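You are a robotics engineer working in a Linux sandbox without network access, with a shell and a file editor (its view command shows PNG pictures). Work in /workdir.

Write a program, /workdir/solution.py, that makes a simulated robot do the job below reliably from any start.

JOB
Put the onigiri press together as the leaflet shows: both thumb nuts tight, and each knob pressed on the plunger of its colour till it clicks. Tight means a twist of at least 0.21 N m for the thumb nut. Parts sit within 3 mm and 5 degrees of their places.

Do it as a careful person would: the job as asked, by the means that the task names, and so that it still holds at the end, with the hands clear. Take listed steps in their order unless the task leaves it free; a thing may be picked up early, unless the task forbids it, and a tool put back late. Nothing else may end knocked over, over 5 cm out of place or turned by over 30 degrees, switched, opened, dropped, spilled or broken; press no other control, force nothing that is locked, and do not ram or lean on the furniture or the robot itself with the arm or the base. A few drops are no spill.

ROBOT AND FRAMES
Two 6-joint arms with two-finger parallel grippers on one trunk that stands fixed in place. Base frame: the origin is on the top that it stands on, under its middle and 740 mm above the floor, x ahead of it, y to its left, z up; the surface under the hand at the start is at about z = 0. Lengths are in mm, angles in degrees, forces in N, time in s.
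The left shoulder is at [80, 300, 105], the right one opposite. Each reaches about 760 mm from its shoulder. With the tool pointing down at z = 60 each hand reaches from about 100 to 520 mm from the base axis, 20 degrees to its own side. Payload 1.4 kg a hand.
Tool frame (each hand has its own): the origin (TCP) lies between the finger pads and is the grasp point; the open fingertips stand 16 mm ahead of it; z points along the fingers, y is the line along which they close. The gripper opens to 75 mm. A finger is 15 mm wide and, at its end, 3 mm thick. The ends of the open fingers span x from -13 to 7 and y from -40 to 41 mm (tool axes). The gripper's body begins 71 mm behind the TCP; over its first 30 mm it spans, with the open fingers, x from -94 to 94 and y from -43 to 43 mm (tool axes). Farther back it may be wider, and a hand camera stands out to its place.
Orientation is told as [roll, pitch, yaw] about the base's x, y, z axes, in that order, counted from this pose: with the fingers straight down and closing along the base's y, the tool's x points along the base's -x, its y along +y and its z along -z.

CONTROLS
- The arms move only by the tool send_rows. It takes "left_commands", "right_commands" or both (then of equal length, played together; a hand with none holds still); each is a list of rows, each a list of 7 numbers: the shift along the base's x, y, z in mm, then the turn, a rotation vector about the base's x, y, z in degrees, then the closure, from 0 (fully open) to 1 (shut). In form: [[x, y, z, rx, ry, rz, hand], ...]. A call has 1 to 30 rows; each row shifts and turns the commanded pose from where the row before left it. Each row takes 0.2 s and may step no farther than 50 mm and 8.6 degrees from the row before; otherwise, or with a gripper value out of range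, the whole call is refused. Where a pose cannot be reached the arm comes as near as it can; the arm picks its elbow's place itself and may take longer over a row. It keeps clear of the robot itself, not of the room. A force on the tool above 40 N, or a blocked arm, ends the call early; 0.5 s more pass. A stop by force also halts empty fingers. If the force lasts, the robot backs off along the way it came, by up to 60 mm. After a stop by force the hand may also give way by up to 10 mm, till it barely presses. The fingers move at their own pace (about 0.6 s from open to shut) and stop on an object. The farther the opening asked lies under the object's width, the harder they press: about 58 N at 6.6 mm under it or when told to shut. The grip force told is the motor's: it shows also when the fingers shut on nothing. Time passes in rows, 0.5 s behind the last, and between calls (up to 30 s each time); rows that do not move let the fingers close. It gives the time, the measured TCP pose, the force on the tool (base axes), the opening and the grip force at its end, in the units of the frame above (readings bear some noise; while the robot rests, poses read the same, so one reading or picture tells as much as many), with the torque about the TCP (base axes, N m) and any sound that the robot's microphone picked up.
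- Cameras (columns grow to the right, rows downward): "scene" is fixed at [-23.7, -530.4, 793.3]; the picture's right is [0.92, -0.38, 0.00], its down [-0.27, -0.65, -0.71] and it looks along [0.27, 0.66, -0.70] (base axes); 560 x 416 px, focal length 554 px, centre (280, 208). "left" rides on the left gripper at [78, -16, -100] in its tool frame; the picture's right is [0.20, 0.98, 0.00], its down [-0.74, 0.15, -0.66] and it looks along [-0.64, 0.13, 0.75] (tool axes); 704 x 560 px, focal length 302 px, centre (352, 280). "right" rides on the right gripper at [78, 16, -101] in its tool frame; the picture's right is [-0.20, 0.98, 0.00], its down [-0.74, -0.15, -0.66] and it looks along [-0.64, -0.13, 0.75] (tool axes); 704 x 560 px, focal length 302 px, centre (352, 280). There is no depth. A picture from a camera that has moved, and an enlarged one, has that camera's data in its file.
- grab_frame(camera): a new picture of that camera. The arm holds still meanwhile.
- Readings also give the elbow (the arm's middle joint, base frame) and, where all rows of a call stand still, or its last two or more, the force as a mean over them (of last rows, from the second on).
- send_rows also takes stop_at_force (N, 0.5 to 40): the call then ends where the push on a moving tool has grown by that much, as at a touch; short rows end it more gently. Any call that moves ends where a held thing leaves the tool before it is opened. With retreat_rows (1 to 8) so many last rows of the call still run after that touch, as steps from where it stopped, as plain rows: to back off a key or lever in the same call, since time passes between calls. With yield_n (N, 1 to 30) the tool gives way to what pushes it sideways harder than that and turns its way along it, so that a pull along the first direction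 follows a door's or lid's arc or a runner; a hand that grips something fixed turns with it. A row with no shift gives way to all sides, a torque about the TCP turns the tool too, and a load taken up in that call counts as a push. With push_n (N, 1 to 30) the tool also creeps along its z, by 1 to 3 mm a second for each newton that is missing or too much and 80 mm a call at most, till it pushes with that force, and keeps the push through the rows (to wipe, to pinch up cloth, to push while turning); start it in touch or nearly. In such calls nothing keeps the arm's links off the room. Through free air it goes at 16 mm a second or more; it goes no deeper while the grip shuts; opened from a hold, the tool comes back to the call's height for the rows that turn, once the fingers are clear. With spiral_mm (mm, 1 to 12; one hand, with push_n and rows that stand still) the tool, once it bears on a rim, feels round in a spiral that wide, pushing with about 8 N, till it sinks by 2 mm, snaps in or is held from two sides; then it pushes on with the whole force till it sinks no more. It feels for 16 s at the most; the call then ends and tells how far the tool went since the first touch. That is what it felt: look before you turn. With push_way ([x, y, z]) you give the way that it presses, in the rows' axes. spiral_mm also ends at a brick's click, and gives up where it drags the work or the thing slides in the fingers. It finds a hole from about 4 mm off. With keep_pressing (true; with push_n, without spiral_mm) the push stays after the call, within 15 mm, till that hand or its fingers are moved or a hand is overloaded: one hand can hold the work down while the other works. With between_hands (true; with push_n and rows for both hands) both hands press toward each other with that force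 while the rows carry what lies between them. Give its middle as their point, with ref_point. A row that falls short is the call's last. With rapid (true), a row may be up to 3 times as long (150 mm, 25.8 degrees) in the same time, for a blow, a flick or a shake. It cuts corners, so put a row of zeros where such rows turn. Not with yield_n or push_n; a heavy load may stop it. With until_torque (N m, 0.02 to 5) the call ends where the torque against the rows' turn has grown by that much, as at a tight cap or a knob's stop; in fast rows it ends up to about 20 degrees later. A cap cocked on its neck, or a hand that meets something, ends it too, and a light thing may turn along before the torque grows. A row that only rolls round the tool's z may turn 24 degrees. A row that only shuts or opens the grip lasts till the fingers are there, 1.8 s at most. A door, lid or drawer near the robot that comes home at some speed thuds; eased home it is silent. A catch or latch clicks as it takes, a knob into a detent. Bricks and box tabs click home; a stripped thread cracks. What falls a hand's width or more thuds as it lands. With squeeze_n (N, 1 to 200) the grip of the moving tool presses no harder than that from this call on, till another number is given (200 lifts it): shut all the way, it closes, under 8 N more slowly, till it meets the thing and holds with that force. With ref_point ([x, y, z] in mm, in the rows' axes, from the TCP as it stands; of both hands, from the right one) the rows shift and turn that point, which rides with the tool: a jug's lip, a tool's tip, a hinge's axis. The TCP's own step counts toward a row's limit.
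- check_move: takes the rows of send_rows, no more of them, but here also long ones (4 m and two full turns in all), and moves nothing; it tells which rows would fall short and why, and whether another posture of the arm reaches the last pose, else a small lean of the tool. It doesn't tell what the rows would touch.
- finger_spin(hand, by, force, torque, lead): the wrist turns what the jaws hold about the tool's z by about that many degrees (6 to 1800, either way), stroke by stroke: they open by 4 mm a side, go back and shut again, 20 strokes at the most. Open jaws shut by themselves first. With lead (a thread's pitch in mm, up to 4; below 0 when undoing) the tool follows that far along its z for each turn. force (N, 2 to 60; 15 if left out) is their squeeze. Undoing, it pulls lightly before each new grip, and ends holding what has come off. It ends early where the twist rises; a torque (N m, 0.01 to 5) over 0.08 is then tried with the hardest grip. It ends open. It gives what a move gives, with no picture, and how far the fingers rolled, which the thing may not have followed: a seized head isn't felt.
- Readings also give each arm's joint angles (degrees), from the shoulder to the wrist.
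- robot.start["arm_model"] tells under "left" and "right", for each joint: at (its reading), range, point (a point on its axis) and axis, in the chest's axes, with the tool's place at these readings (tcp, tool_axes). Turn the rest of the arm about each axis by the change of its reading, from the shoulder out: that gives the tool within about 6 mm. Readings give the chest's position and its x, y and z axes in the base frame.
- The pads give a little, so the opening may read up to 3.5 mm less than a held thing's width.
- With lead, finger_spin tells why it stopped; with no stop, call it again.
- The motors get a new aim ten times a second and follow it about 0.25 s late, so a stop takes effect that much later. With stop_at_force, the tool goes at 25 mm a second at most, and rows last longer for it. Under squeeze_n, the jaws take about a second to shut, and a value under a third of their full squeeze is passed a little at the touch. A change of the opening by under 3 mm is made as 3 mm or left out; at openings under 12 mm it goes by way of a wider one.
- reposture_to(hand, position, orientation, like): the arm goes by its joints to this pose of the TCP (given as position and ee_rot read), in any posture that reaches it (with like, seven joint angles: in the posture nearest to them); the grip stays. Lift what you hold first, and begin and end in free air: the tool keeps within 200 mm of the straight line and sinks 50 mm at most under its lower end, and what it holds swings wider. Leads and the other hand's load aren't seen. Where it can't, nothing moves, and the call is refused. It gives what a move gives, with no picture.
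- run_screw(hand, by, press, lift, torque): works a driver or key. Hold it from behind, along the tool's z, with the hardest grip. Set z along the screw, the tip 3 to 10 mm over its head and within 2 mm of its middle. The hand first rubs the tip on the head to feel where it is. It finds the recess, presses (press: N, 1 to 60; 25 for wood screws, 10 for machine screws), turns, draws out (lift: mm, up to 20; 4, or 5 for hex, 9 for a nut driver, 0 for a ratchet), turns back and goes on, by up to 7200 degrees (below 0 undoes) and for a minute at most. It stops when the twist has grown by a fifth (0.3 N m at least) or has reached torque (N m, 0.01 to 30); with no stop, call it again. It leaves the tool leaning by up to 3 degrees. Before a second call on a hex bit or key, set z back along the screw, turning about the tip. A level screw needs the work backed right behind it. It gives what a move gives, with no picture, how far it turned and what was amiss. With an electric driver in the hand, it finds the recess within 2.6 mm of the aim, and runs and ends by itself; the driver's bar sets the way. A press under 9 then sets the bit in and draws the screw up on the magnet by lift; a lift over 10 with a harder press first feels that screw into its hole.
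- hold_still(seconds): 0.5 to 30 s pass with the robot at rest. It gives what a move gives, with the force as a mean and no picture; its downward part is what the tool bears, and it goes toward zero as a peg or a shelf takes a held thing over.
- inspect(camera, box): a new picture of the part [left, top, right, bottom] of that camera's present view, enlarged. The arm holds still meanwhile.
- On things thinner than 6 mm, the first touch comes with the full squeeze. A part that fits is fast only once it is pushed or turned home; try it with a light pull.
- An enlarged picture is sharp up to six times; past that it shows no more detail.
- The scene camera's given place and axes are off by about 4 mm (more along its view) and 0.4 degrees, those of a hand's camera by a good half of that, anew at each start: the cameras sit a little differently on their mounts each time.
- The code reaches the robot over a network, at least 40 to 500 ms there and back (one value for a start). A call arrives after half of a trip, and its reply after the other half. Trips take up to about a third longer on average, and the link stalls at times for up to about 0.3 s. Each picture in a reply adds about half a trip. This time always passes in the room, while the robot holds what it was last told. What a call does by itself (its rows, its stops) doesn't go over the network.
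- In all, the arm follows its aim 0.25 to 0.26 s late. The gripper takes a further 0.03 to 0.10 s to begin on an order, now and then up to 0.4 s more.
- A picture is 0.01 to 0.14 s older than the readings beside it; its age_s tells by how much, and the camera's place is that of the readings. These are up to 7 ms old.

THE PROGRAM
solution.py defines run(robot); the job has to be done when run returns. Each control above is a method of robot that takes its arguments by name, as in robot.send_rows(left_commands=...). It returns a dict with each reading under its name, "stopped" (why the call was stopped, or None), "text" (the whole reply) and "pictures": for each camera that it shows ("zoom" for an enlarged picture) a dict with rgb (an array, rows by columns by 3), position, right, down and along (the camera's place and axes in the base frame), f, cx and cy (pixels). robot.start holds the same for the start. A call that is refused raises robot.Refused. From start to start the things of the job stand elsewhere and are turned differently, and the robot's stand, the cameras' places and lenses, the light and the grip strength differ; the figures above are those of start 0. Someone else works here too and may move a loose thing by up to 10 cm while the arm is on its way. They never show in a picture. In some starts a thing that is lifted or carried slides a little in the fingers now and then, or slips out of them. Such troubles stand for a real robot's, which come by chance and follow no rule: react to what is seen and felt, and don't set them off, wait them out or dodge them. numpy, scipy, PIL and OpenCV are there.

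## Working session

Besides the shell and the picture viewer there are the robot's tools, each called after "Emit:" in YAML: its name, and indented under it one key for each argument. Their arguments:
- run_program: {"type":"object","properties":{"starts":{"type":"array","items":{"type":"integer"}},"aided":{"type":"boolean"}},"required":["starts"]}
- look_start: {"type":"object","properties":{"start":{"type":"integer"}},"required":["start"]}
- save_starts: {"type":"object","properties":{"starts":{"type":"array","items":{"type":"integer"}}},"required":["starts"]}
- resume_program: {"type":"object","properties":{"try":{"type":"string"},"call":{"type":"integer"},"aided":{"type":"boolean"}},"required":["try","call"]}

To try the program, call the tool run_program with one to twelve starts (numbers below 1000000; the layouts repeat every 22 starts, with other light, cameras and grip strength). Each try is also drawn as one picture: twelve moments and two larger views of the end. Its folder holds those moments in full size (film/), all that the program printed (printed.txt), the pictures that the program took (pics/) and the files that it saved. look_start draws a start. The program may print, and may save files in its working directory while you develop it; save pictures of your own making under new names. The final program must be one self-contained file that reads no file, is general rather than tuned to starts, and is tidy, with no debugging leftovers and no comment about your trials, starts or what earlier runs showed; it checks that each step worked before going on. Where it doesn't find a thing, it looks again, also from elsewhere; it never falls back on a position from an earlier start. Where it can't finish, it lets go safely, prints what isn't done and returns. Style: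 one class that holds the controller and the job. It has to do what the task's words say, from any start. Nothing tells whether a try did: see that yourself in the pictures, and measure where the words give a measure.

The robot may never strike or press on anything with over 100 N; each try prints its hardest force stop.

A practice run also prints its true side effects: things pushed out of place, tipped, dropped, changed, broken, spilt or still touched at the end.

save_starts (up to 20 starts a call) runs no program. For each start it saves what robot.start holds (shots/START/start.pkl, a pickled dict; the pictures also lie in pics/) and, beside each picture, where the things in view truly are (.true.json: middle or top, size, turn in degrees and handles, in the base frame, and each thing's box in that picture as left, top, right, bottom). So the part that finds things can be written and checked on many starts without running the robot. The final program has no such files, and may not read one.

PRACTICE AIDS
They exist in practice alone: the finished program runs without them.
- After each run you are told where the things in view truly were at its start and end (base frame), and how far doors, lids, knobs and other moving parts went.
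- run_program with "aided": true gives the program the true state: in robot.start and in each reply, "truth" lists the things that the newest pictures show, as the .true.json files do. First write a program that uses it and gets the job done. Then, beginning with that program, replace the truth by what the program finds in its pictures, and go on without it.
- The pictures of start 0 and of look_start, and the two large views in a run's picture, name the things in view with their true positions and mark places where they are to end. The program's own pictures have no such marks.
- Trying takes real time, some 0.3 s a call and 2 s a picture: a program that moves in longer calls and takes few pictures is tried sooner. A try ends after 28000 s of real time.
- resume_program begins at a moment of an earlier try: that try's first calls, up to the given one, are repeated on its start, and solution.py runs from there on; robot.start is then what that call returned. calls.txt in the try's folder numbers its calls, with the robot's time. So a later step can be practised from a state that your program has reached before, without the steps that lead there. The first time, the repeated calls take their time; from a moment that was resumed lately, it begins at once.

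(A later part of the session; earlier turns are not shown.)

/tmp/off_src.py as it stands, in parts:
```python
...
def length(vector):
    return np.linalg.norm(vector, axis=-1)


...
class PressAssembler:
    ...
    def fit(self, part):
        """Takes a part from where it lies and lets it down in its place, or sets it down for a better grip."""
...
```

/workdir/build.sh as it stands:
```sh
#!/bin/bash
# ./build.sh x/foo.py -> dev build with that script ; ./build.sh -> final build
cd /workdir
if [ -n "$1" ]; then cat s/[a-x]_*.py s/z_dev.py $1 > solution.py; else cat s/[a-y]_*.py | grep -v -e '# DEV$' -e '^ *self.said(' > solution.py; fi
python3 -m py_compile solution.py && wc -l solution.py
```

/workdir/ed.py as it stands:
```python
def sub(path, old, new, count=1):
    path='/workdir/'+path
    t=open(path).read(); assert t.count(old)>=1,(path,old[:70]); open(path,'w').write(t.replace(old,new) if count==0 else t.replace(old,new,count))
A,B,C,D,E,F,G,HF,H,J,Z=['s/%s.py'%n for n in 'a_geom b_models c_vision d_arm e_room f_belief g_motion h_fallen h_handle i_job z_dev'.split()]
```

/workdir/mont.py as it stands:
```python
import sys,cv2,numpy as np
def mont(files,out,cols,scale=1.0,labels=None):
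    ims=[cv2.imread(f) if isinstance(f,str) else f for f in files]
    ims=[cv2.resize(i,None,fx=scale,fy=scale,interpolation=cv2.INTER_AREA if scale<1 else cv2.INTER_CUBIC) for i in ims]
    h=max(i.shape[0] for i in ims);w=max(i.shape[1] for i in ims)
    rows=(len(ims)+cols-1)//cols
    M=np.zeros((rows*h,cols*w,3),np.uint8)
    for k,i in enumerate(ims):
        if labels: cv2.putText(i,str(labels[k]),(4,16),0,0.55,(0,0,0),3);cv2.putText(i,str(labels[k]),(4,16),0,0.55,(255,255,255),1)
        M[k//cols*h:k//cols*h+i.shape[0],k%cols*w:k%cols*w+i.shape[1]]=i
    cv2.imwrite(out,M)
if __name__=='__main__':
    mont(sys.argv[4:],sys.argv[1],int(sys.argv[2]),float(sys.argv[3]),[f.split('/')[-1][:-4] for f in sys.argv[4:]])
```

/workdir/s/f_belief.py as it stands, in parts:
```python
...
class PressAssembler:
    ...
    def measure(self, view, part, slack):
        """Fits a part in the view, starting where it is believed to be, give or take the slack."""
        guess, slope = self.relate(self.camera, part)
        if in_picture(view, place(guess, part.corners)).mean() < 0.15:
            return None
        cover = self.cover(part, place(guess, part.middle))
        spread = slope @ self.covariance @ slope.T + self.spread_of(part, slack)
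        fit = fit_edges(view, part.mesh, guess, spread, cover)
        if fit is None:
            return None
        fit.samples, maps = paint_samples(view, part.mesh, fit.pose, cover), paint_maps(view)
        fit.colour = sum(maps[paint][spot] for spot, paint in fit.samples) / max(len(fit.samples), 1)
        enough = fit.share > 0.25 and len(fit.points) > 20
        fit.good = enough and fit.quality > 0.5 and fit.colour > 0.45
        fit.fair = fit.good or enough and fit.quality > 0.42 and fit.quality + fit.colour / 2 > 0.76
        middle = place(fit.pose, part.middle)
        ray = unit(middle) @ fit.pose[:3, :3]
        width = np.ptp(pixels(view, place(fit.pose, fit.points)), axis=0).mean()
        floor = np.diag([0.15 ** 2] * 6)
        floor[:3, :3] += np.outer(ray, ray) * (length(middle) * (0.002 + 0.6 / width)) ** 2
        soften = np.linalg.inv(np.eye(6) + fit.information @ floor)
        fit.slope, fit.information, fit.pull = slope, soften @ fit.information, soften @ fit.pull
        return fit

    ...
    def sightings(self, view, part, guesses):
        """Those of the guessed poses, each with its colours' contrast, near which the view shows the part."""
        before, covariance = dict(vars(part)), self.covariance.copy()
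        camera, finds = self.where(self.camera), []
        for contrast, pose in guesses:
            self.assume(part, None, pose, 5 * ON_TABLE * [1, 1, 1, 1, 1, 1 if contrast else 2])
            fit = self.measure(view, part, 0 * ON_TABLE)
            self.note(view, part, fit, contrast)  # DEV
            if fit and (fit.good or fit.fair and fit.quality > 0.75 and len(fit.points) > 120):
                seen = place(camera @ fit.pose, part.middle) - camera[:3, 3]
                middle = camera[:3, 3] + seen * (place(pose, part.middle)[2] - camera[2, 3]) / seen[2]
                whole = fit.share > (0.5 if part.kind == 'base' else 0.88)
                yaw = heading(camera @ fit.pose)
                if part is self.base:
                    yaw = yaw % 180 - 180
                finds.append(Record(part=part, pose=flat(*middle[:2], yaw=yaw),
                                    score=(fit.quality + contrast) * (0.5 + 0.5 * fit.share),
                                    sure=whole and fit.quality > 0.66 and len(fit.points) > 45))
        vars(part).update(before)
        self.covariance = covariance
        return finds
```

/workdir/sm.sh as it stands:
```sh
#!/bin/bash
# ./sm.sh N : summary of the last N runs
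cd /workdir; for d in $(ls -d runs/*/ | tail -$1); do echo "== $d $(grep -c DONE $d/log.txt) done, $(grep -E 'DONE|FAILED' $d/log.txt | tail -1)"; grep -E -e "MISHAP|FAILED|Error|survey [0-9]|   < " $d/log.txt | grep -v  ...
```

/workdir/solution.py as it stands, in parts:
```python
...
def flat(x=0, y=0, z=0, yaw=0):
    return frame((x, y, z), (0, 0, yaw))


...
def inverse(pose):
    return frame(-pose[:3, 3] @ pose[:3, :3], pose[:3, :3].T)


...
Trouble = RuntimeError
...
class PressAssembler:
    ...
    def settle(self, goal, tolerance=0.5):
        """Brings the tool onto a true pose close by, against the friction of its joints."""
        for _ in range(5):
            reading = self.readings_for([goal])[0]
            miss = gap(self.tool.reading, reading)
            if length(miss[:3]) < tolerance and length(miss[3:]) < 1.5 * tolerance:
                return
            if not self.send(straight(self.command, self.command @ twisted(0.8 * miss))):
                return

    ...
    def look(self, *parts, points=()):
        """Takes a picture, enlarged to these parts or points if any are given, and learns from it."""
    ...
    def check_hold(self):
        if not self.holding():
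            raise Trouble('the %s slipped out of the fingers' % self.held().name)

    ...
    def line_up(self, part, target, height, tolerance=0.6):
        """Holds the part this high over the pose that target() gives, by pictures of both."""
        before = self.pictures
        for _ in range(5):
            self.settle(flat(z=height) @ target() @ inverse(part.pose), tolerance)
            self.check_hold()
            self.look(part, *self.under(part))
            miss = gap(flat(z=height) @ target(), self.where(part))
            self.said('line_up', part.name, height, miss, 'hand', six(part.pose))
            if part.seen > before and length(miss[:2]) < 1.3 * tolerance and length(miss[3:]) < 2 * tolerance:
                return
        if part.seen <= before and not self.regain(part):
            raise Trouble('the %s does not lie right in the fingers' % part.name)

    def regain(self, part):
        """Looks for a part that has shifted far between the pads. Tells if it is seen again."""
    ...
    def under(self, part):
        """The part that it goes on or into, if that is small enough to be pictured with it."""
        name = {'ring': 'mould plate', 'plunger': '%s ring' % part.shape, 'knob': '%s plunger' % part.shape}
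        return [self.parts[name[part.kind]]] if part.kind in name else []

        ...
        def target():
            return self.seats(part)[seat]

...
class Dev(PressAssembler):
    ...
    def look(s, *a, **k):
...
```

```bash
cd /workdir; python3 mont.py /tmp/m.jpg 2 1 runs/035_start122/fit0016.jpg runs/035_start122/fit0020.jpg runs/035_start122/fit0023.jpg runs/035_start125/fit0256.jpg
```

```text
(no output)
```

View /tmp/m.jpg

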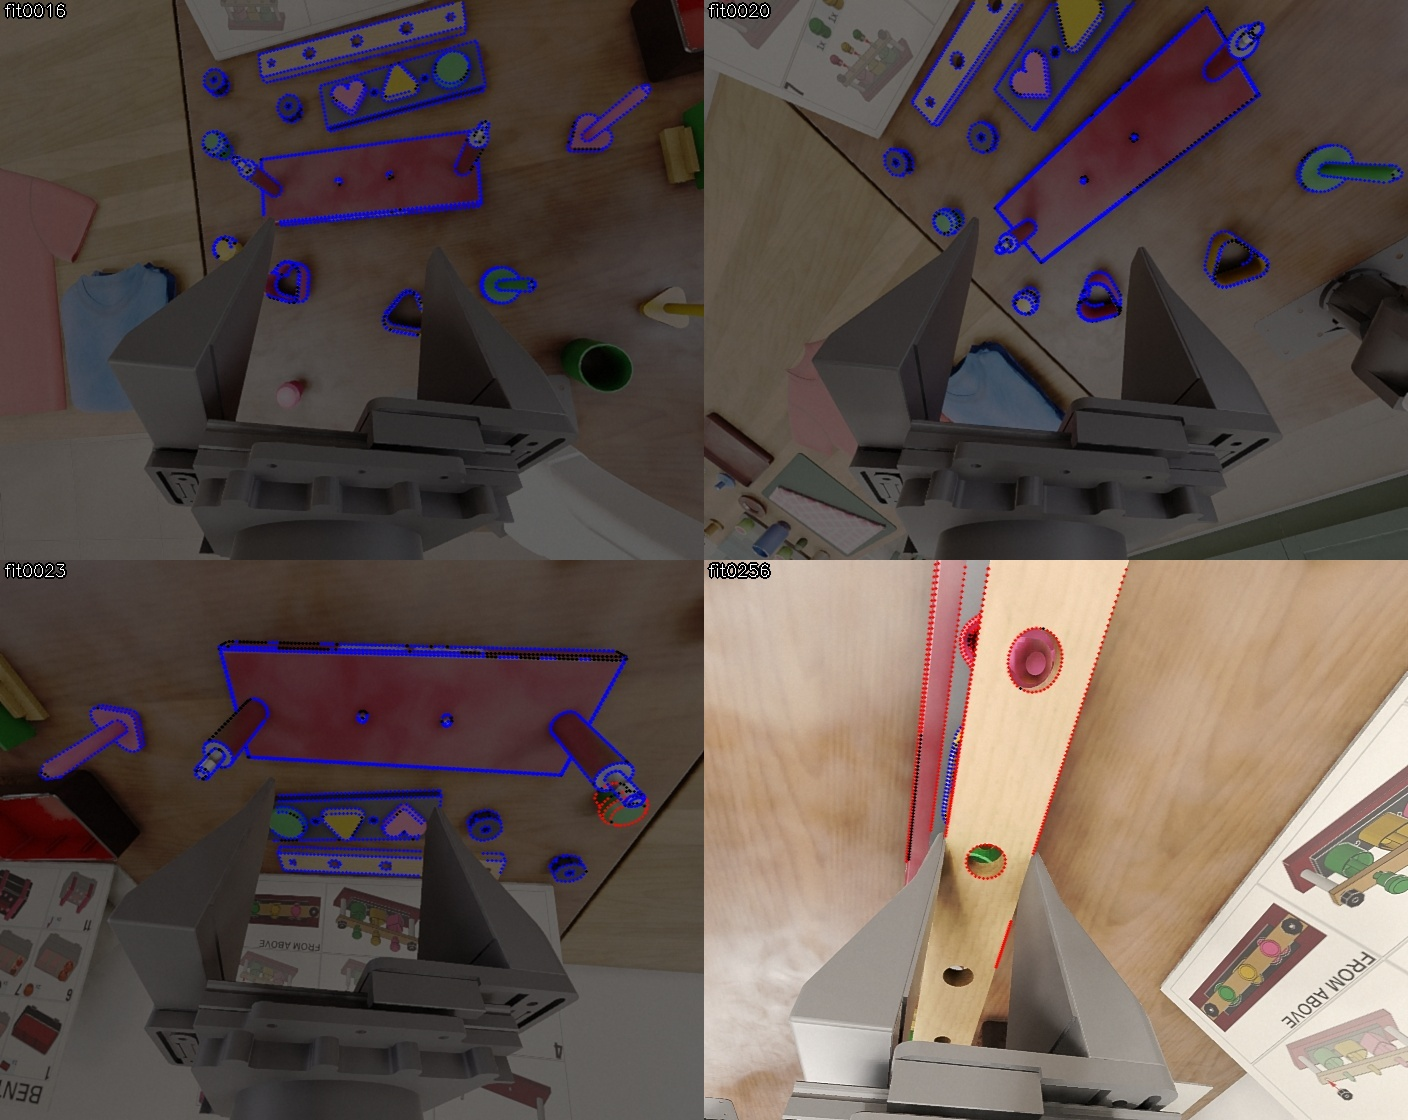

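```bash
cd /workdir; cat > /tmp/st.py <<'E'
import glob, cv2, numpy as np, re, os
for d in sorted(glob.glob('runs/03[35]_start*')):
    fs = sorted(glob.glob(d+'/pics/*_left.png'))[1:9]
    if not fs: print(d,'none'); continue
    o=[]
    for f in fs:
        rgb=cv2.imread(f)[...,::-1]
        lab = cv2.cvtColor(np.float32(rgb) / 255, cv2.COLOR_RGB2Lab) * np.float32([0.7, 1, 1])
        L=lab[:300,:,0].mean()/.7
        lab = cv2.GaussianBlur(lab, (0, 0), 0.8)
        gx=np.linalg.norm(cv2.Sobel(lab, -1, 1, 0) / 8,axis=2)[:380]
        o.append([L,*np.percentile(gx,[25,50,90,98])])
    t=open(d+'/log.txt').read()
    q=[float(x) for x in re.findall(r'bas[~!?]? q([\d.]+) v(?:0\.[6-9]|1\.0)',t)]
    q2=[float(x) for x in re.findall(r'rin[~!]? q([\d.]+) v(?:0\.[6-9]|1\.0)',t)]
    print(d[5:], np.round(np.median(o,0),2), 'base q', np.round(np.percentile(q,[10,50]),2), 'ring', np.round(np.percentile(q2,[10,50]),2))
E
python3 /tmp/st.py
```

```text
033_start110 [60.25  0.33  0.51  2.65  7.18] base q [0.64 0.73] ring [0.6  0.76]
033_start111 [55.72  0.22  0.4   2.86  7.92] base q [0.59 0.7 ] ring [0.66 0.8 ]
033_start112 [55.12  0.27  0.4   1.73  6.58] base q [0.64 0.72] ring [0.61 0.78]
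033_start113 [66.17  0.16  0.27  1.3   5.91] base q [0.61 0.74] ring [0.65 0.78]
033_start114 [55.54  0.17  0.32  2.29  7.07] base q [0.57 0.71] ring [0.6  0.75]
033_start115 [48.94  0.17  0.34  2.09  7.45] base q [0.64 0.76] ring [0.61 0.79]
033_start116 [65.33  0.31  0.48  1.89  6.74] base q [0.76 0.82] ring [0.58 0.75]
033_start117 [58.74  0.26  0.4   2.13  6.22] base q [0.66 0.76] ring [0.58 0.68]
033_start118 [62.05  0.21  0.34  2.41  6.38] base q [0.49 0.61] ring [0.58 0.71]
033_start119 [58.57  0.29  0.45  1.91  6.78] base q [0.64 0.78] ring [0.59 0.74]
033_start120 [65.38  0.23  0.4   2.72  8.17] base q [0.66 0.72] ring [0.58 0.77]
033_start121 [67.58  0.15  0.25  1.4   6.5 ] base q [0.43 0.69] ring [0.63 0.74]
035_start122 [24.89  0.13  0.2   0.87  3.6 ] base q [0.5  0.52] ring [0.47 0.66]
035_start123 [56.55  0.3   0.45  1.74  6.36] base q [0.54 0.74] ring [0.66 0.81]
035_start124 [53.95  0.16  0.32  2.11  7.13] base q [0.61 0.7 ] ring [0.62 0.74]
035_start125 [59.48  0.18  0.31  1.94  6.86] base q [0.62 0.75] ring [0.61 0.78]
035_start126 [59.47  0.23  0.39  2.35  7.85] base q [0.63 0.74] ring [0.64 0.78]
035_start127 [61.81  0.22  0.35  2.3   7.4 ] base q [0.48 0.76] ring [0.58 0.74]
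035_start128 [69.53  0.24  0.39  2.28  6.41] base q [0.55 0.73] ring [0.57 0.71]
035_start129 [41.05  0.22  0.35  1.97  5.61] base q [0.45 0.64] ring [0.53 0.69]
035_start130 [54.22  0.17  0.3   2.03  7.42] base q [0.68 0.78] ring [0.56 0.75]
035_start131 [60.07  0.23  0.37  2.1   7.97] base q [0.67 0.75] ring [0.61 0.76]
035_start138 [64.28  0.14  0.25  1.67  5.76] base q [0.47 0.73] ring [0.59 0.71]
035_start143 [64.85  0.21  0.32  1.9   7.02] base q [0.61 0.74] ring [0.65 0.79]
```

```bash
cd /workdir; cat > /tmp/e1.py <<'E'
from ed import *
sub(C, """        lab = cv2.GaussianBlur(lab, (0, 0), 0.8)
        view.cache['slopes'] = cv2.Sobel(lab, -1, 1, 0) / 8, cv2.Sobel(lab, -1, 0, 1) / 8
""", """        lab = cv2.GaussianBlur(lab, (0, 0), 0.8)
        slopes = np.array([cv2.Sobel(lab, -1, 1, 0), cv2.Sobel(lab, -1, 0, 1)]) / 8
        dimness, calm = 36 / lab[..., 0].mean(), 0.45 / np.median(length(slopes[0, ::4, ::4]) + 0.01)
        view.cache['slopes'] = slopes * np.float32(np.clip(min(dimness, calm), 1, 2.4))
""")
sub(F, "enough = fit.share > 0.25 and len(fit.points) > 20", "enough = fit.share > (0.1 if part.parent is self.tool else 0.25) and len(fit.points) > 20")
sub(F, """                whole = fit.share > (0.5 if part.kind == 'base' else 0.88)
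""", """                clear = fit.share > 0.88 and fit.quality > 0.66 and len(fit.points) > 45
""")
sub(F, """                    yaw = yaw % 180 - 180
""", """                    yaw, clear = yaw % 180 - 180, fit.share > 0.5 and fit.quality > 0.72 - fit.share / 5
""")
sub(F, """                                    score=(fit.quality + contrast) * (0.5 + 0.5 * fit.share),
                                    sure=whole and fit.quality > 0.66 and len(fit.points) > 45))""",
"""                                    score=(fit.quality + contrast) * (0.5 + 0.5 * fit.share), sure=clear))""")
E
python3 - < /tmp/e1.py; grep -n -e "MISHAP" -e "guibar" -e "guide bar" -e lowered runs/035_start131/log.txt | awk '/plan guide bar/{p=1} p' | cut -c1-230 | head -50
```

```text
134:[200 t251] plan guide bar -15 44.0 2.94
136:[202 t255]   look x1.0 0.2s bas q0.63 v0.4; moupla q0.50 v0.3; guibar q0.95 v0.6; tririn q0.90 v0.3; rourin q0.84 v0.5
138:[204 t256]   look x1.2 0.1s guibar q0.99 v0.6 s13
139:[208 t259]   look x1.0 0.1s guibar q0.99 v0.5
140:[215 t265] grip guide bar 31.4 32.0
149:[227 t277] line_up guide bar 40 [-0.33  0.74  0.3  -0.2   0.09 -0.02] hand [ -1.56  -0.    16.99 178.43   0.    23.65]
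151:[232 t280] line_up guide bar 40 [-0.28  0.49  0.08 -0.09  0.11 -0.02] hand [ -1.56  -0.    16.99 178.43   0.    23.65]
153:[233 t280] line_up guide bar 40 [-0.28  0.48  0.08 -0.09  0.11 -0.02] hand [ -1.56  -0.    16.99 178.43   0.    23.65]
155:[234 t280] line_up guide bar 40 [-0.28  0.47  0.08 -0.09  0.11 -0.02] hand [ -1.56  -0.    16.99 178.43   0.    23.65]
157:[235 t280] line_up guide bar 40 [-0.28  0.47  0.07 -0.09  0.11 -0.02] hand [ -1.56  -0.    16.99 178.43   0.    23.65]
158:[236 t280]   look x1.0 0.2s bas~ q0.50 v0.3; secthunut q0.83 v1.0; guibar q0.56 v0.5
160:[237 t284] lowered [-1.01 -0.15 39.22 -1.24 20.11 -0.57] [-1.8, -0.8, -1.3] stopped in row 6 (left hand): the force on the tool changed by as much as was asked; the commanded pose now lies on the row's line, as far along as th
162:[239 t290] lowered [ 2.15 -2.68 50.86  0.68 -0.54 -0.87] [-1.0, -0.5, -0.5] stopped in row 4 (left hand): the force on the tool changed by as much as was asked; the commanded pose now lies on the row's line, as far along as th
164:[241 t295] lowered [ 2.84 -6.05 46.05  0.08  0.57  0.14] [-1.3, -0.5, 2.7] stopped in row 5 (left hand): the force on the tool changed by as much as was asked; the commanded pose now lies on the row's line, as far along as the
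166:[242 t297] lowered [ 2.9  -5.24 46.    0.87  0.68  0.25] [-1.9, -0.4, -0.1] stopped in row 5 (left hand): the force on the tool changed by as much as was asked; the commanded pose now lies on the row's line, as far along as th
167:[244 t298]   look x1.0 0.2s hearin q0.61 v0.3; yelkno q0.90 v1.0; firthunut q0.59 v0.5; secthunut q0.81 v0.4; guibar! q0.37 v0.5
168:[250 t302]   look x1.0 0.2s yelkno q0.80 v1.0; firthunut q0.60 v0.6 s10; secthunut q0.80 v0.4; guibar! q0.38 v0.5
169:[250 t302] line_up guide bar 40 [ 0.97 -4.52  7.51 -2.23 -0.95 -0.09] hand [ -6.16  -0.2   14.16 164.03   0.15  73.04]
170:[256 t306]   look x1.0 0.2s pinkno q0.70 v0.4 s13; yelkno q0.60 v1.0 s14; grekno! q0.11 v0.3 c0.0; firthunut q0.69 v0.8; secthunut! q0.77 v0.3; guibar! q0.37 v0.5
171:[256 t306] line_up guide bar 40 [-0.76 -0.99  2.96 -0.78 -0.33 -0.48] hand [ -6.17  -0.19  14.15 164.05   0.15  73.01]
172:[262 t310]   look x1.0 0.2s pinkno q0.70 v0.5; yelkno q0.70 v1.0; grekno! q0.13 v0.4 c0.0; firthunut q0.70 v0.8; guibar! q0.37 v0.5
173:[262 t310] line_up guide bar 40 [-0.75  0.18 -1.07  0.23  0.27 -0.14] hand [ -6.17  -0.19  14.14 164.05   0.15  72.99]
174:[267 t314]   look x1.0 0.2s pinkno q0.77 v0.5; yelkno q0.68 v1.0; grekno! q0.12 v0.4 c0.1; firthunut q0.72 v0.8; guibar! q0.38 v0.5
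175:[267 t314] line_up guide bar 40 [-0.75  0.74 -0.88  0.03  0.25 -0.1 ] hand [ -6.18  -0.19  14.11 164.07   0.15  72.95]
176:[273 t318]   look x1.0 0.2s pinkno q0.77 v0.6; yelkno q0.84 v1.0; grekno! q0.12 v0.4 c0.2; firthunut q0.69 v0.8; guibar q0.73 v0.4 s35
177:[273 t318] line_up guide bar 40 [ 1.89  0.57 -0.68  0.31 -8.21 -0.32] hand [ -4.97  -0.18  16.74 168.88   0.11  60.52]
178:[274 t320] lowered [  3.31   6.8   33.51 -12.    -3.67   2.26] [0.5, -0.3, 12.1] None
180:[276 t326] lowered [-2.13 25.75 26.18 -3.92 -1.29  1.24] [-0.1, 0.1, -0.2] stopped in row 6 (left hand): the force on the tool changed by as much as was asked; the commanded pose now lies on the row's line, as far along as the
182:[278 t331] lowered [-5.21 26.58 25.36 -3.74 -0.65  0.46] [-1.2, -0.3, 0.2] stopped in row 5 (left hand): the force on the tool changed by as much as was asked; the commanded pose now lies on the row's line, as far along as the
184:[279 t333] lowered [-4.97 26.1  25.7  -3.77 -1.05  0.49] [-1.2, 0.9, 0.0] stopped in row 5 (left hand): the force on the tool changed by as much as was asked; the commanded pose now lies on the row's line, as far along as the 
185:[281 t335]   look x1.0 0.2s pinkno q0.77 v0.6; yelkno q0.87 v1.0; grekno q0.84 v0.5; secthunut q0.81 v0.8; guibar q0.90 v0.4
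186:[284 t337]   look x1.0 0.2s pinkno q0.75 v0.6; yelkno q0.86 v1.0; grekno q0.82 v0.4; secthunut q0.79 v0.8; guibar q0.89 v0.4
187:[284 t337] line_up guide bar 40 [-0.14  0.21 -0.22 -0.09 -0.11  0.07] hand [ -5.1   -0.01  17.24 168.46  -0.34  59.68]
189:[285 t340] lowered [ 0.1   0.11 12.57  0.24  0.38 -0.18] [2.7, -1.1, 1.0] stopped in row 11 (left hand): the force on the tool changed by as much as was asked; the commanded pose now lies on the row's line, as far along as the
190:[287 t345] lowered [-0.38 -0.75 11.75 -0.75  0.07 -0.  ] [-0.9, -3.0, 11.8] None
192:[289 t350] lowered [-0.82  0.34 13.42  0.47 -0.41 -0.06] [-0.2, 0.4, 0.2] stopped in row 3 (left hand): the force on the tool changed by as much as was asked; the commanded pose now lies on the row's line, as far along as the 
194:[290 t352] lowered [-0.59  0.34 13.01  0.54 -0.21 -0.2 ] [0.5, -1.3, 0.4] stopped in row 5 (left hand): the force on the tool changed by as much as was asked; the commanded pose now lies on the row's line, as far along as the 
195:[292 t353]   look x1.0 0.2s pinkno q0.73 v0.5; yelkno q0.81 v1.0; grekno q0.87 v0.5; secthunut q0.77 v0.8; guibar q0.89 v0.4
196:[292 t353] MISHAP RuntimeError('the guide bar does not go into its place') | fit:1923 < step:2106 < assemble:2119
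197:[295 t356]   look x1.0 0.2s pinkno q0.81 v1.0; yelkno q0.79 v1.0; firthunut q0.64 v0.5; secthunut q0.84 v1.0; guibar q0.86 v0.4
198:[295 t356] put_down guide bar [209.7  550.09   7.07  -0.34   3.34 -45.14] 3.27
200:[298 t367]   look x1.0 0.1s pinkno q0.77 v0.4; secthunut q0.66 v0.8; guibar q0.98 v0.4 c0.6
201:[301 t370] lowered [ 1.22  0.36 -0.48 -0.37 -0.06  0.25] [-0.4, 0.5, 0.7] None
202:[304 t373]   look x1.0 0.1s guibar q0.99 v0.6; secthunut q0.60 v0.7
203:[304 t373] plan guide bar 15 56.0 0.86
205:[306 t375]   look x1.0 0.1s guibar q0.93 v0.9 c0.5; pinkno q0.80 v1.0; firthunut q0.64 v1.0
207:[308 t377]   look x1.5 0.1s guibar q0.92 v1.0 c0.5; pinkno q0.82 v0.3; firthunut! q0.74 v0.3
208:[311 t381] grip guide bar 31.0 32.0
209:[313 t382]   look x1.4 0.1s pinkno q0.72 v0.8; guibar q0.90 v0.3 c0.6
211:[315 t386]   look x1.0 0.3s bas q0.74 v0.3; hearin q0.83 v0.3; pinkno q0.81 v1.0; tririn q0.69 v0.3; yelkno q0.89 v1.0; grekno q0.85 v0.6; firthunut q0.84 v1.0; secthunut q0.73 v0.7; guibar q0.92 v0.3
```

```bash
cd /workdir; ./sm.sh 12 150 5 | grep -v "lie right"; cat s/d_arm.py s/e_room.py | head -230
```

```text
== runs/035_start122/ 0 done, 
RuntimeError: the base is not to be found
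== runs/035_start123/ 7 done, [218 t273] DONE round plunger wall 323
[33 t44] survey 14 8
== runs/035_start124/ 13 done, [573 t706] DONE green knob wall 939
[15 t26] survey 14 5
[521 t639]    < send_rows None left hand out of reach, approached as far as the arm can: row 3 (row 3: the arm would meet the robot's body; short by 4
== runs/035_start125/ 13 done, [814 t1031] DONE green knob wall 1267
[23 t38] survey 14 6
== runs/035_start126/ 13 done, [565 t850] DONE green knob wall 1078
[23 t42] survey 14 7
[367 t550]    < send_rows None left hand out of reach, approached as far as the arm can: row 3 (row 3: the arm would meet the robot's body; short by 4
== runs/035_start127/ 13 done, [854 t1017] DONE green knob wall 1290
[26 t42] survey 14 8
== runs/035_start128/ 13 done, [630 t878] DONE green knob wall 1086
[14 t34] survey 14 6
== runs/035_start129/ 13 done, [602 t790] DONE green knob wall 1051
[15 t27] survey 14 4
[268 t323]    < send_rows stopped in row 12 (left hand): the force on the tool changed by as much as was asked; the commanded pose now lies on the row
== runs/035_start130/ 13 done, [597 t798] DONE green knob wall 1052
[19 t26] survey 14 5
== runs/035_start131/ 13 done, [660 t849] DONE green knob wall 1277
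[12 t30] survey 14 4
[173 t224]    < send_rows None left hand out of reach, approached as far as the arm can: row 5 (row 5: the arm would meet the robot's body; short by 3
[237 t284]    < send_rows stopped in row 6 (left hand): the force on the tool changed by as much as was asked; the commanded pose now lies on the row'
[239 t290]    < send_rows stopped in row 4 (left hand): the force on the tool changed by as much as was asked; the commanded pose now lies on the row'
[241 t295]    < send_rows stopped in row 5 (left hand): the force on the tool changed by as much as was asked; the commanded pose now lies on the row'
== runs/035_start138/ 13 done, [588 t880] DONE green knob wall 1128
[29 t56] survey 14 10
[258 t359]    < send_rows stopped in row 12 (left hand): the force on the tool changed by as much as was asked; the commanded pose now lies on the row
== runs/035_start143/ 13 done, [671 t920] DONE green knob wall 1244
[16 t40] survey 14 7
# ---------------------------------------------------------------- the left arm

ARM_FOOT = np.array([60.0, 300.0, 0.0])
SHOULDER_AT = np.array([20.0, 105.0])
UPPER_ARM, FOREARM, FOREARM_BEND, WRIST = 264.0, 252.2, 13.76, 74.0
TCP_FROM_WRIST = np.array([44.0, 0.0, 166.3])
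ARM_JOINTS = [0, 1, 3, 4, 5, 6]
PARKED = np.array([0.0, -15.0, 75.0, 80.0, 90.0, 0.0])
STIFFNESS = np.array([80.0, 80.0, 80.0, 8.0, 8.0, 6.0])  # N m per radian

# What the readings miss: joint offsets, the sag of three joints, a twist of the arm's foot, and a
# twist of the tool that holds only near the present posture.
OFFSETS, SAG, FOOT, LOCAL = slice(0, 6), slice(6, 9), slice(9, 15), slice(15, 21)
ERROR_MEAN = np.r_[np.zeros(6), 0.06, 0.0, 0.35, 0, 0, -1, 0, -0.9, 0, np.zeros(6)]
ERROR_SPREAD = np.r_[0.4, 0.8, 1.2, 2.3, 1.4, 2.6, 0.06, 0.15, 0.25, 5, 2.5, 2.5, 0.2, 0.3, 0.1,
                     [0.5] * 3, [0.2] * 3]


def link_ends(joints):
    """The elbow, the forearm's end and the wrist as (reach, height), for joint angles (..., 6)."""
    upper = joints[..., 1]
    slopes = np.radians([upper, upper + joints[..., 2] - FOREARM_BEND, joints[..., 1:4].sum(-1)])
    links = [size * np.stack([np.sin(slope), np.cos(slope)], -1)
             for size, slope in zip((UPPER_ARM, FOREARM, WRIST), slopes)]
    return SHOULDER_AT + np.cumsum(links, 0)


def tool_poses(joints):
    """The tool's poses for joint angles (n, 6)."""
    swing = Rotation.from_euler('z', -joints[:, :1], degrees=True)
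    angles = np.c_[joints[:, 1:4].sum(1) - 180, joints[:, 4] - 90, joints[:, 5]]
    poses = np.tile(np.eye(4), (len(joints), 1, 1))
    poses[:, :3, :3] = (swing * Rotation.from_euler('YXZ', angles, degrees=True)).as_matrix() @ DOWN
    reach, height = link_ends(joints)[2].T
    poses[:, :3, 3] = (ARM_FOOT + swing.apply(np.c_[reach, 0 * reach, height])
                       + poses[:, :3, :3] @ TCP_FROM_WRIST)
    return poses


def joint_angles(poses):
    """The joint angles for tool poses (n, 4, 4), elbow up, and straight if the arm is too short."""
    wrist = poses[:, :3, 3] - poses[:, :3, :3] @ TCP_FROM_WRIST - ARM_FOOT
    swing = -np.arctan2(wrist[:, 1], wrist[:, 0])
    hand = Rotation.from_euler('z', swing[:, None]).as_matrix() @ poses[:, :3, :3] @ DOWN
    pitch = np.pi + np.arctan2(hand[:, 0, 2], hand[:, 2, 2])
    tilt = np.pi / 2 - np.arcsin(np.clip(hand[:, 1, 2], -1, 1))
    roll = np.arctan2(hand[:, 1, 0], hand[:, 1, 1])
    reach = length(wrist[:, :2]) - SHOULDER_AT[0] - WRIST * np.sin(pitch)
    height = wrist[:, 2] - SHOULDER_AT[1] - WRIST * np.cos(pitch)
    cosine = (reach ** 2 + height ** 2 - UPPER_ARM ** 2 - FOREARM ** 2) / (2 * UPPER_ARM * FOREARM)
    bend = np.arccos(np.clip(cosine, -1, 1))
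    upper = np.arctan2(reach, height) - np.arctan2(FOREARM * np.sin(bend), UPPER_ARM + FOREARM * cosine)
    elbow = bend + np.radians(FOREARM_BEND)
    return np.degrees(np.c_[swing, upper, elbow, pitch - upper - elbow, tilt, roll])


def wrist_balls(poses):
    """For tool poses (n, 4, 4), the centres of balls round the wrist's motors, and their radii."""
    wrist = poses[:, :3, 3] - poses[:, :3, :3] @ TCP_FROM_WRIST
    across = unit(np.cross(UP, wrist - ARM_FOOT))
    outward = unit(np.cross(poses[:, :3, 2], across))
    back = np.cross(outward, across)
    steps = np.stack([48 * outward, 75 * outward, 40 * (outward + back), WRIST * back], 1)
    return wrist[:, None] + steps, np.array([35, 36, 36, 45])


def joint_errors(joints, errors):
    """How far the true joint angles lie from the readings: offsets, and sag under the arm's weight."""
    elbow, forearm, wrist = link_ends(joints)[..., 0]
    tool = tool_poses(joints)
    hand = length(place(inverse(frame(ARM_FOOT)), (tool @ [-40, 0, -100, 1])[:, :3])[:, :2])
    weights = np.array([13, 10, 7, 9])[:, None] / 1000
    levers = np.array([(SHOULDER_AT[0] + elbow) / 2, (elbow + forearm) / 2, wrist, hand])
    torques = [(weights * (levers - pivot))[first:].sum(0)
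               for first, pivot in enumerate((SHOULDER_AT[0], elbow, forearm))]
    deviation = np.tile(errors[OFFSETS], (len(joints), 1))
    deviation[:, 1:4] += np.transpose(torques) * errors[SAG]
    return deviation


def foot_error(errors):
    return frame(ARM_FOOT) @ twisted(errors[FOOT]) @ frame(-ARM_FOOT)


def true_poses(joints, errors):
    """Where the tool truly is when the motors read these joint angles."""
    return foot_error(errors) @ tool_poses(joints + joint_errors(joints, errors)) @ twisted(errors[LOCAL])


def motor_angles(poses, errors):
    """The readings of the joints at which the tool truly has these poses."""
    true = joint_angles(inverse(foot_error(errors)) @ np.asarray(poses) @ inverse(twisted(errors[LOCAL])))
    return true - joint_errors(true, errors)


def yielding(joints, point, force):
    """How far the soft joints give way when a point of the tool presses down with this force."""
    heights = (tool_poses(joints + np.r_[np.zeros((1, 6)), 0.1 * np.eye(6)]) @ np.r_[point, 1])[:, 2]
    levers = (heights[1:] - heights[0]) / np.radians(0.1) / 1000
    return np.degrees(force * levers / STIFFNESS)


# ---------------------------------------------------------------- room to move, and ways to grip

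LEAFLET_LEAN = 36
ROBOT_BLOCKS = np.array([block(60, 300, 0, 14, half=(36, 100)), block(60, 300, 0, 60, 42), block(60, 300, 60, 130, 48), block(60, 300, 130, 300, 26),
                         block(60, -300, 0, 400, 95), block(0, 0, 0, 65, 54), block(0, 0, 65, 125, 42), block(-25, 0, 125, 220, 42),
                         block(-75, 0, 220, 400, 60)])
AVOIDED_BLOCKS = np.array([block(60, 300, 0, 400, 72), block(60, 300, 0, 72, 34, (9, 78)),
                           block(0, 0, 0, 400, 62)])

# For each kind: the height at which it is gripped, the point between the pads that goes there,
# and the shifts of the grip along the part.
GRIPS = {'plate': (6, (0, 0, 12), (0, -30, 30)), 'bar': (6, (0, 0, 12), (0, -32, 32, -63, 63)),
         'ring': (25, (-3, 0, 5), ()), 'plunger': (56, (-3, 0, 4), ()),
         'nut': (12, (-2, 0, 8), ()), 'knob': (21.5, (-2, 0, 5), ())}


def block_distances(points, blocks):
    """How far each point (..., 3) lies outside the nearest of the blocks."""
    beyond = abs(points[..., None, :] - blocks[:, :3]) - blocks[:, 3:6]
    level = beyond[..., :2]
    outside = np.stack([length(np.maximum(level, 0)) + np.minimum(level.max(-1), 0) - blocks[:, 6],
                        beyond[..., 2]], -1)
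    return (length(np.maximum(outside, 0)) + np.minimum(outside.max(-1), 0)).min(-1)


def table_grid():
    """Points all over the table within the arm's reach."""
    grid = np.array([(x, y, 15) for x in range(20, 600, 45) for y in range(-260, 800, 45)], float)
    return grid[(length(grid - ARM_FOOT) < 660) & (block_distances(grid, ROBOT_BLOCKS) > 25)]


def gripper_balls(opening):
    """Balls (x, y, z, radius) that outline the gripper and its camera, in the tool's axes."""
    balls = []
    for z in (16, 11, 5, -2, -10, -20, -30, -40, -50):
        back, thick = np.interp(z, (-50, -6, 16), (-56, -21, -5.5)), np.interp(z, (-50, -6, 16), (24, 8, 3))
        balls += [(x, side * (opening / 2 + y), z, 0) for side in (-1, 1) for y in (0, thick)
                  for x in np.linspace(back, 6, 3 if z > -25 else 5)]
    wide = max(opening / 2 + 25, 43) - 8
    balls += [(x, y, -60, 8) for x in np.linspace(-86, -2, 7) for y in np.linspace(-wide, wide, 7)]
    balls += [(x, y, -71, 8) for x in np.linspace(-86, -2, 5) for y in (-35, 0, 35)]
    balls += [(80, -16, -101, 17), (55, -13, -101, 8), (30, -10, -101, 8), (5, -6, -101, 8), (-78, 0, -85, 18)]
    balls += [(-44, 0, z, 32) for z in (-95, -120, -145, -170)]
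    return np.array(balls, float)


def spread_out(poses, points):
    """The points (m, 3) placed by each of the poses (n, 4, 4)."""
    poses = np.asarray(poses)
    return points @ poses[:, :3, :3].transpose(0, 2, 1) + poses[:, None, :3, 3]


def lowest(poses, balls):
    """For each pose, the height of the lowest of the balls."""
    return (spread_out(poses, balls[:, :3])[..., 2] - balls[:, 3]).min(1)


def elbow_room(poses):
    """Roughly how far each tool pose lies outside the zone round its own body that the robot avoids."""
    balls = gripper_balls(75)[::2]
    return (block_distances(spread_out(poses, balls[:, :3]), AVOIDED_BLOCKS) - balls[:, 3]).min(1)


def part_balls(part):
    """Points that outline a part, as balls in its own axes."""
    points = [part.corners[::max(len(part.corners) // 70, 1)]]
    for x, y, z, a, b, height, radius in part.blocks:
        levels = np.linspace(z - height, z + height, int(height // 6) + 2)
        around = circle(radius, 8) if radius else [(u, v) for u in np.linspace(-a, a, 23) for v in (-b, 0, b)]
        points.append([(x + u, y + v, level) for u, v in around for level in levels])
    points = np.concatenate(points)
    return np.c_[points, np.zeros(len(points))]


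def closing_lines(part):
    """The lines across the part: the jaws' axes (y closes), the width, and how far the contacts are offset."""
    height, _, shifts = GRIPS[part.kind]
    if part.kind in ('plate', 'bar'):
        return [(flat(shift, 0, height, yaw), 2 * part.blocks[0, 4], 0) for yaw in (0, 180) for shift in shifts]
    if part.kind == 'ring':
        corners, yaws = np.add(lobes(part.shape), [0, 0, 4]), range(0, 360, 10 if part.period else 15)
    elif part.kind == 'nut':
        corners, yaws = np.c_[circle(15.5, 8), np.zeros(8)], np.arange(22.5, 380, 15)
    else:
        corners, yaws = np.array([(0, 0, part.blocks[-1, 6])]), range(0, 360, 15)
    lines = []
    for yaw in yaws:
        along, across = polar(1, yaw), polar(1, yaw + 90)
        reaches = [corners[:, :2] @ (side * across) + corners[:, 2] for side in (1, -1)]
        touches = [corners[reach > reach.max() - 0.3, :2] @ along for reach in reaches]
        low, high = max(map(min, touches)), min(map(max, touches))
        middle = along * (low + high) / 2 + across * (reaches[0].max() - reaches[1].max()) / 2
        if low - high < 8:
            lines.append((flat(*middle, height, yaw), reaches[0].max() + reaches[1].max(), max(low - high, 0)))
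    if part.kind in ('nut', 'knob'):
        lines += [(frame(part.middle, (turn, 0, 0)), 2 * part.middle[2], 0) for turn in (90, -90)]
    return lines


def grips(part):
    """All ways to grip the part, as arrays: the tool's pose in the part's axes, tilted about the closing line."""
    pads, rows = np.array(GRIPS[part.kind][1], float), []
    lines = closing_lines(part)
    for tilt, shallow in product(range(-180, 180, 5), (False, True)):
        if shallow and (abs(tilt) < 35 or pads[2] > 10):
            continue
        tool = frame(turn=(0, -tilt, 0)) @ frame(turn=DOWN) @ frame((0, 0, -12) if shallow else -pads)
        tips = place(tool, [(6, 0, 16), (-5.5, 0, 16)])[:, 2].min() + GRIPS[part.kind][0]
        tool = flat(z=max(2.5 - tips, 0) * (abs(tilt) < 60)) @ tool
        for jaws, width, skew in lines:
            square = part.period > 0 and skew < 0.3 and jaws[2, 2] > 0.5
            cost = length(jaws[:2, 3]) / 50 + skew / 3 + shallow
            rows.append((jaws @ tool, jaws, width, tilt if jaws[2, 2] > 0.5 else 180, square, cost))
    return Record(**dict(zip(('pose', 'jaws', 'width', 'tilt', 'square', 'cost'), map(np.array, zip(*rows)))))


def chosen(ways, index):
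    """One of the ways, or some of them."""
    return Record(**{key: values[index] for key, values in vars(ways).items()})
```

```bash
cd /workdir; cat > /tmp/e1.py <<'E'
from ed import *
sub(H, """        for _ in range(5):
            self.settle(flat(z=height) @ target() @ inverse(part.pose), tolerance)
            self.check_hold()
            self.look(part, *self.under(part))
""", """        for attempt in range(6):
            self.settle(flat(z=height) @ target() @ inverse(part.pose), tolerance)
            self.check_hold()
            self.look(part, *self.under(part))
            if attempt and part.seen <= before and not self.regain(part):
                raise Trouble('the %s does not lie right in the fingers' % part.name)
""")
sub(H, """        if part.seen <= before and not self.regain(part):
            raise Trouble('the %s does not lie right in the fingers' % part.name)

""", """        if length(miss[:2]) > 2.5 or length(miss[3:]) > 3.5:
            raise Trouble('the %s cannot be lined up' % part.name)

""")
E
python3 - < /tmp/e1.py; cat x/drop.py; ./build.sh; python3 -m pyflakes solution.py 2>&1 | head; awk 'length>120' solution.py | wc -l
```

```text
class Dropper(Dev):
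    def carry(s, part, pose):
        rng = s.rng
        if part.name not in s.tested and rng.random() < CHANCE.get(part.kind, 0.3):
            s.tested.add(part.name); s.checkpoint('before_' + part.name.replace(' ', '_'))
            path = s.route(motor_angles([flat(z=12) @ pose @ inverse(part.pose)], s.errors)[0])
            if path is not None:
                u = min(rng.uniform(0.2, 1.1), 1); rows = s.rows_along(path); n = max(int(u * len(rows)), 1)
                rs = rows_through([s.command, *rows[:n + 2]], s.closure)
                for r in rs[n:]: r[6] = closure_for(s.width + 15)
                rs += [[0, 0, 0, 0, 0, 0, closure_for(s.width + 15)]] * 2
                for i in range(0, len(rs), 30): s.take(s.robot.send_rows(left_commands=rs[i:i + 30]))
                s.command = s.tool.reading if s.halt else rows[:n + 2][-1]
                LOG('DROPPED', part.name, round(u, 2), s.where(part)[:3, 3])
                raise Trouble('dropped')
        s.tested.add(part.name)
        super().carry(part, pose)
    def find_fallen(s, part):
        ok = super().find_fallen(part)
        th = vars(SPY[0]).get('truth') or []
        th = th['things'] if isinstance(th, dict) else th
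        LOG('FOUND' if ok else 'NOTFOUND', part.name, ok and (place(s.where(part), part.middle), round(lean(s.where(part)))), [t.get('centre') for t in th if t['name'].split()[-2:] == part.name.split()[-2:]])
        s.checkpoint('found_%d' % SPY[0].n)
        return ok
CHANCE = {'plate': 0.3, 'bar': 0.3, 'ring': 0.3, 'plunger': 0.35, 'nut': 0.3, 'knob': 0.4}
def run(robot):
    a = Dropper(robot) if not FROM else Dropper.restore(robot, FROM)
    try:
        if not FROM:
            a.tested = set(); a.rng = np.random.default_rng(int(robot.start['pictures']['left']['rgb'].sum()))
            a.begin(); LOG('survey', len(a.known()), len(a.visited)); a.checkpoint('survey')
        a.assemble(); a.leave()
        print('END', [p.name for p in a.steps() if not a.done(p)], 'cpu', round(time.process_time()))
    except Exception:
        LOG(traceback.format_exc()); a.checkpoint('error'); print('CRASH')
    a.state()
FROM = ''
2137 solution.py
python3.13: No module named pyflakes
5
```

Emit:
run_program:
  starts: [122,123]

```text
start 122: the program ran to its end; ended at 850 s after 680 calls; force stops 0; side effects: none; picture: runs/036_start122/film.png
truly, at the start (base frame, mm): onigiri press base middle [356.0, 397.0, 57.0], turned 85.0 degrees; mould plate middle [468.0, 338.0, 9.0], turned -88.0 degrees; heart ring middle [241.0, 511.0, 18.0], turned -64.0 degrees; heart plunger middle [359.0, 140.0, 45.0], turned -152.0 degrees; triangle ring middle [191.0, 369.0, 18.0], turned -107.0 degrees; triangle plunger middle [160.0, 92.0, 45.0], turned -121.0 degrees; round ring middle [108.0, 181.0, 18.0], turned 23.0 degrees; round plunger middle [205.0, 257.0, 45.0], turned -118.0 degrees; guide bar middle [539.0, 381.0, 6.0], turned -91.0 degrees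; pink knob middle [107.0, 528.0, 15.0], turned -21.0 degrees; yellow knob middle [301.0, 588.0, 15.0], turned -136.0 degrees; green knob middle [443.0, 586.0, 15.0], turned -123.0 degrees; thumb nut middle [534.0, 579.0, 9.0], turned 3.0 degrees; thumb nut middle [472.0, 480.0, 9.0], turned 86.0 degrees; bento box middle [370.0, -225.0, 23.0], turned -90.0 degrees; bento lid middle [500.0, -225.0, 20.0], turned -92.0 degrees
truly, at the end (base frame, mm): onigiri press base middle [356.0, 397.0, 57.0], turned 85.0 degrees; mould plate middle [357.0, 397.0, 29.0], turned -95.0 degrees; heart ring middle [361.0, 461.0, 49.0], turned -94.0 degrees; heart plunger middle [361.0, 461.0, 82.0], turned -93.0 degrees; triangle ring middle [361.0, 397.0, 49.0], turned -95.0 degrees; triangle plunger middle [360.0, 397.0, 82.0], turned -95.0 degrees; round ring middle [352.0, 335.0, 49.0], turned 111.0 degrees; round plunger middle [351.0, 334.0, 82.0], turned -131.0 degrees; guide bar middle [355.0, 397.0, 97.0], turned -95.0 degrees; pink knob middle [361.0, 461.0, 128.0], turned -71.0 degrees; yellow knob middle [356.0, 397.0, 128.0], turned -172.0 degrees; green knob middle [351.0, 334.0, 128.0], turned -114.0 degrees; thumb nut middle [346.0, 282.0, 111.0], turned -26.0 degrees; thumb nut middle [366.0, 513.0, 111.0], turned 22.0 degrees; bento box middle [370.0, -225.0, 23.0], turned -90.0 degrees; bento lid middle [500.0, -225.0, 20.0], turned -92.0 degrees
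The press is put together.

start 123: the program ran to its end; ended at 838 s after 597 calls; force stops 0; side effects: none; picture: runs/036_start123/film.png
truly, at the start (base frame, mm): onigiri press base middle [358.0, 347.0, 57.0], turned -87.0 degrees; mould plate middle [468.0, 369.0, 9.0], turned -85.0 degrees; heart ring middle [158.0, 155.0, 18.0], turned 66.0 degrees; heart plunger middle [482.0, 170.0, 45.0], turned -121.0 degrees; triangle ring middle [249.0, 419.0, 18.0], turned -123.0 degrees; triangle plunger middle [153.0, 343.0, 45.0], turned 114.0 degrees; round ring middle [118.0, 428.0, 18.0], turned 26.0 degrees; round plunger middle [267.0, 293.0, 45.0], turned -167.0 degrees; guide bar middle [540.0, 370.0, 6.0], turned -91.0 degrees; pink knob middle [153.0, 244.0, 15.0], turned -94.0 degrees; yellow knob middle [216.0, 522.0, 15.0], turned 95.0 degrees; green knob middle [325.0, 574.0, 15.0], turned 155.0 degrees; thumb nut middle [150.0, 580.0, 9.0], turned -143.0 degrees; thumb nut middle [452.0, 575.0, 9.0], turned 44.0 degrees; bento box middle [370.0, -225.0, 23.0], turned -90.0 degrees; folded blue t-shirt middle [205.0, 759.0, 30.0], turned -89.0 degrees
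truly, at the end (base frame, mm): onigiri press base middle [357.0, 347.0, 57.0], turned -87.0 degrees; mould plate middle [358.0, 348.0, 29.0], turned -87.0 degrees; heart ring middle [355.0, 411.0, 49.0], turned -87.0 degrees; heart plunger middle [356.0, 411.0, 82.0], turned -87.0 degrees; triangle ring middle [356.0, 344.0, 49.0], turned 152.0 degrees; triangle plunger middle [357.0, 343.0, 82.0], turned 153.0 degrees; round ring middle [360.0, 285.0, 49.0], turned 105.0 degrees; round plunger middle [361.0, 285.0, 82.0], turned -165.0 degrees; guide bar middle [358.0, 347.0, 97.0], turned -87.0 degrees; pink knob middle [356.0, 411.0, 128.0], turned 32.0 degrees; yellow knob middle [359.0, 347.0, 128.0], turned 36.0 degrees; green knob middle [361.0, 285.0, 128.0], turned 115.0 degrees; thumb nut middle [351.0, 463.0, 111.0], turned 161.0 degrees; thumb nut middle [364.0, 232.0, 111.0], turned -22.0 degrees; bento box middle [370.0, -225.0, 23.0], turned -90.0 degrees; bento lid middle [500.0, -225.0, 20.0], turned -92.0 degrees
The press is put together.
```

```bash
cd /workdir; cp solution.py safe_036.py; ./build.sh x/drop.py
```

```text
2248 solution.py
```

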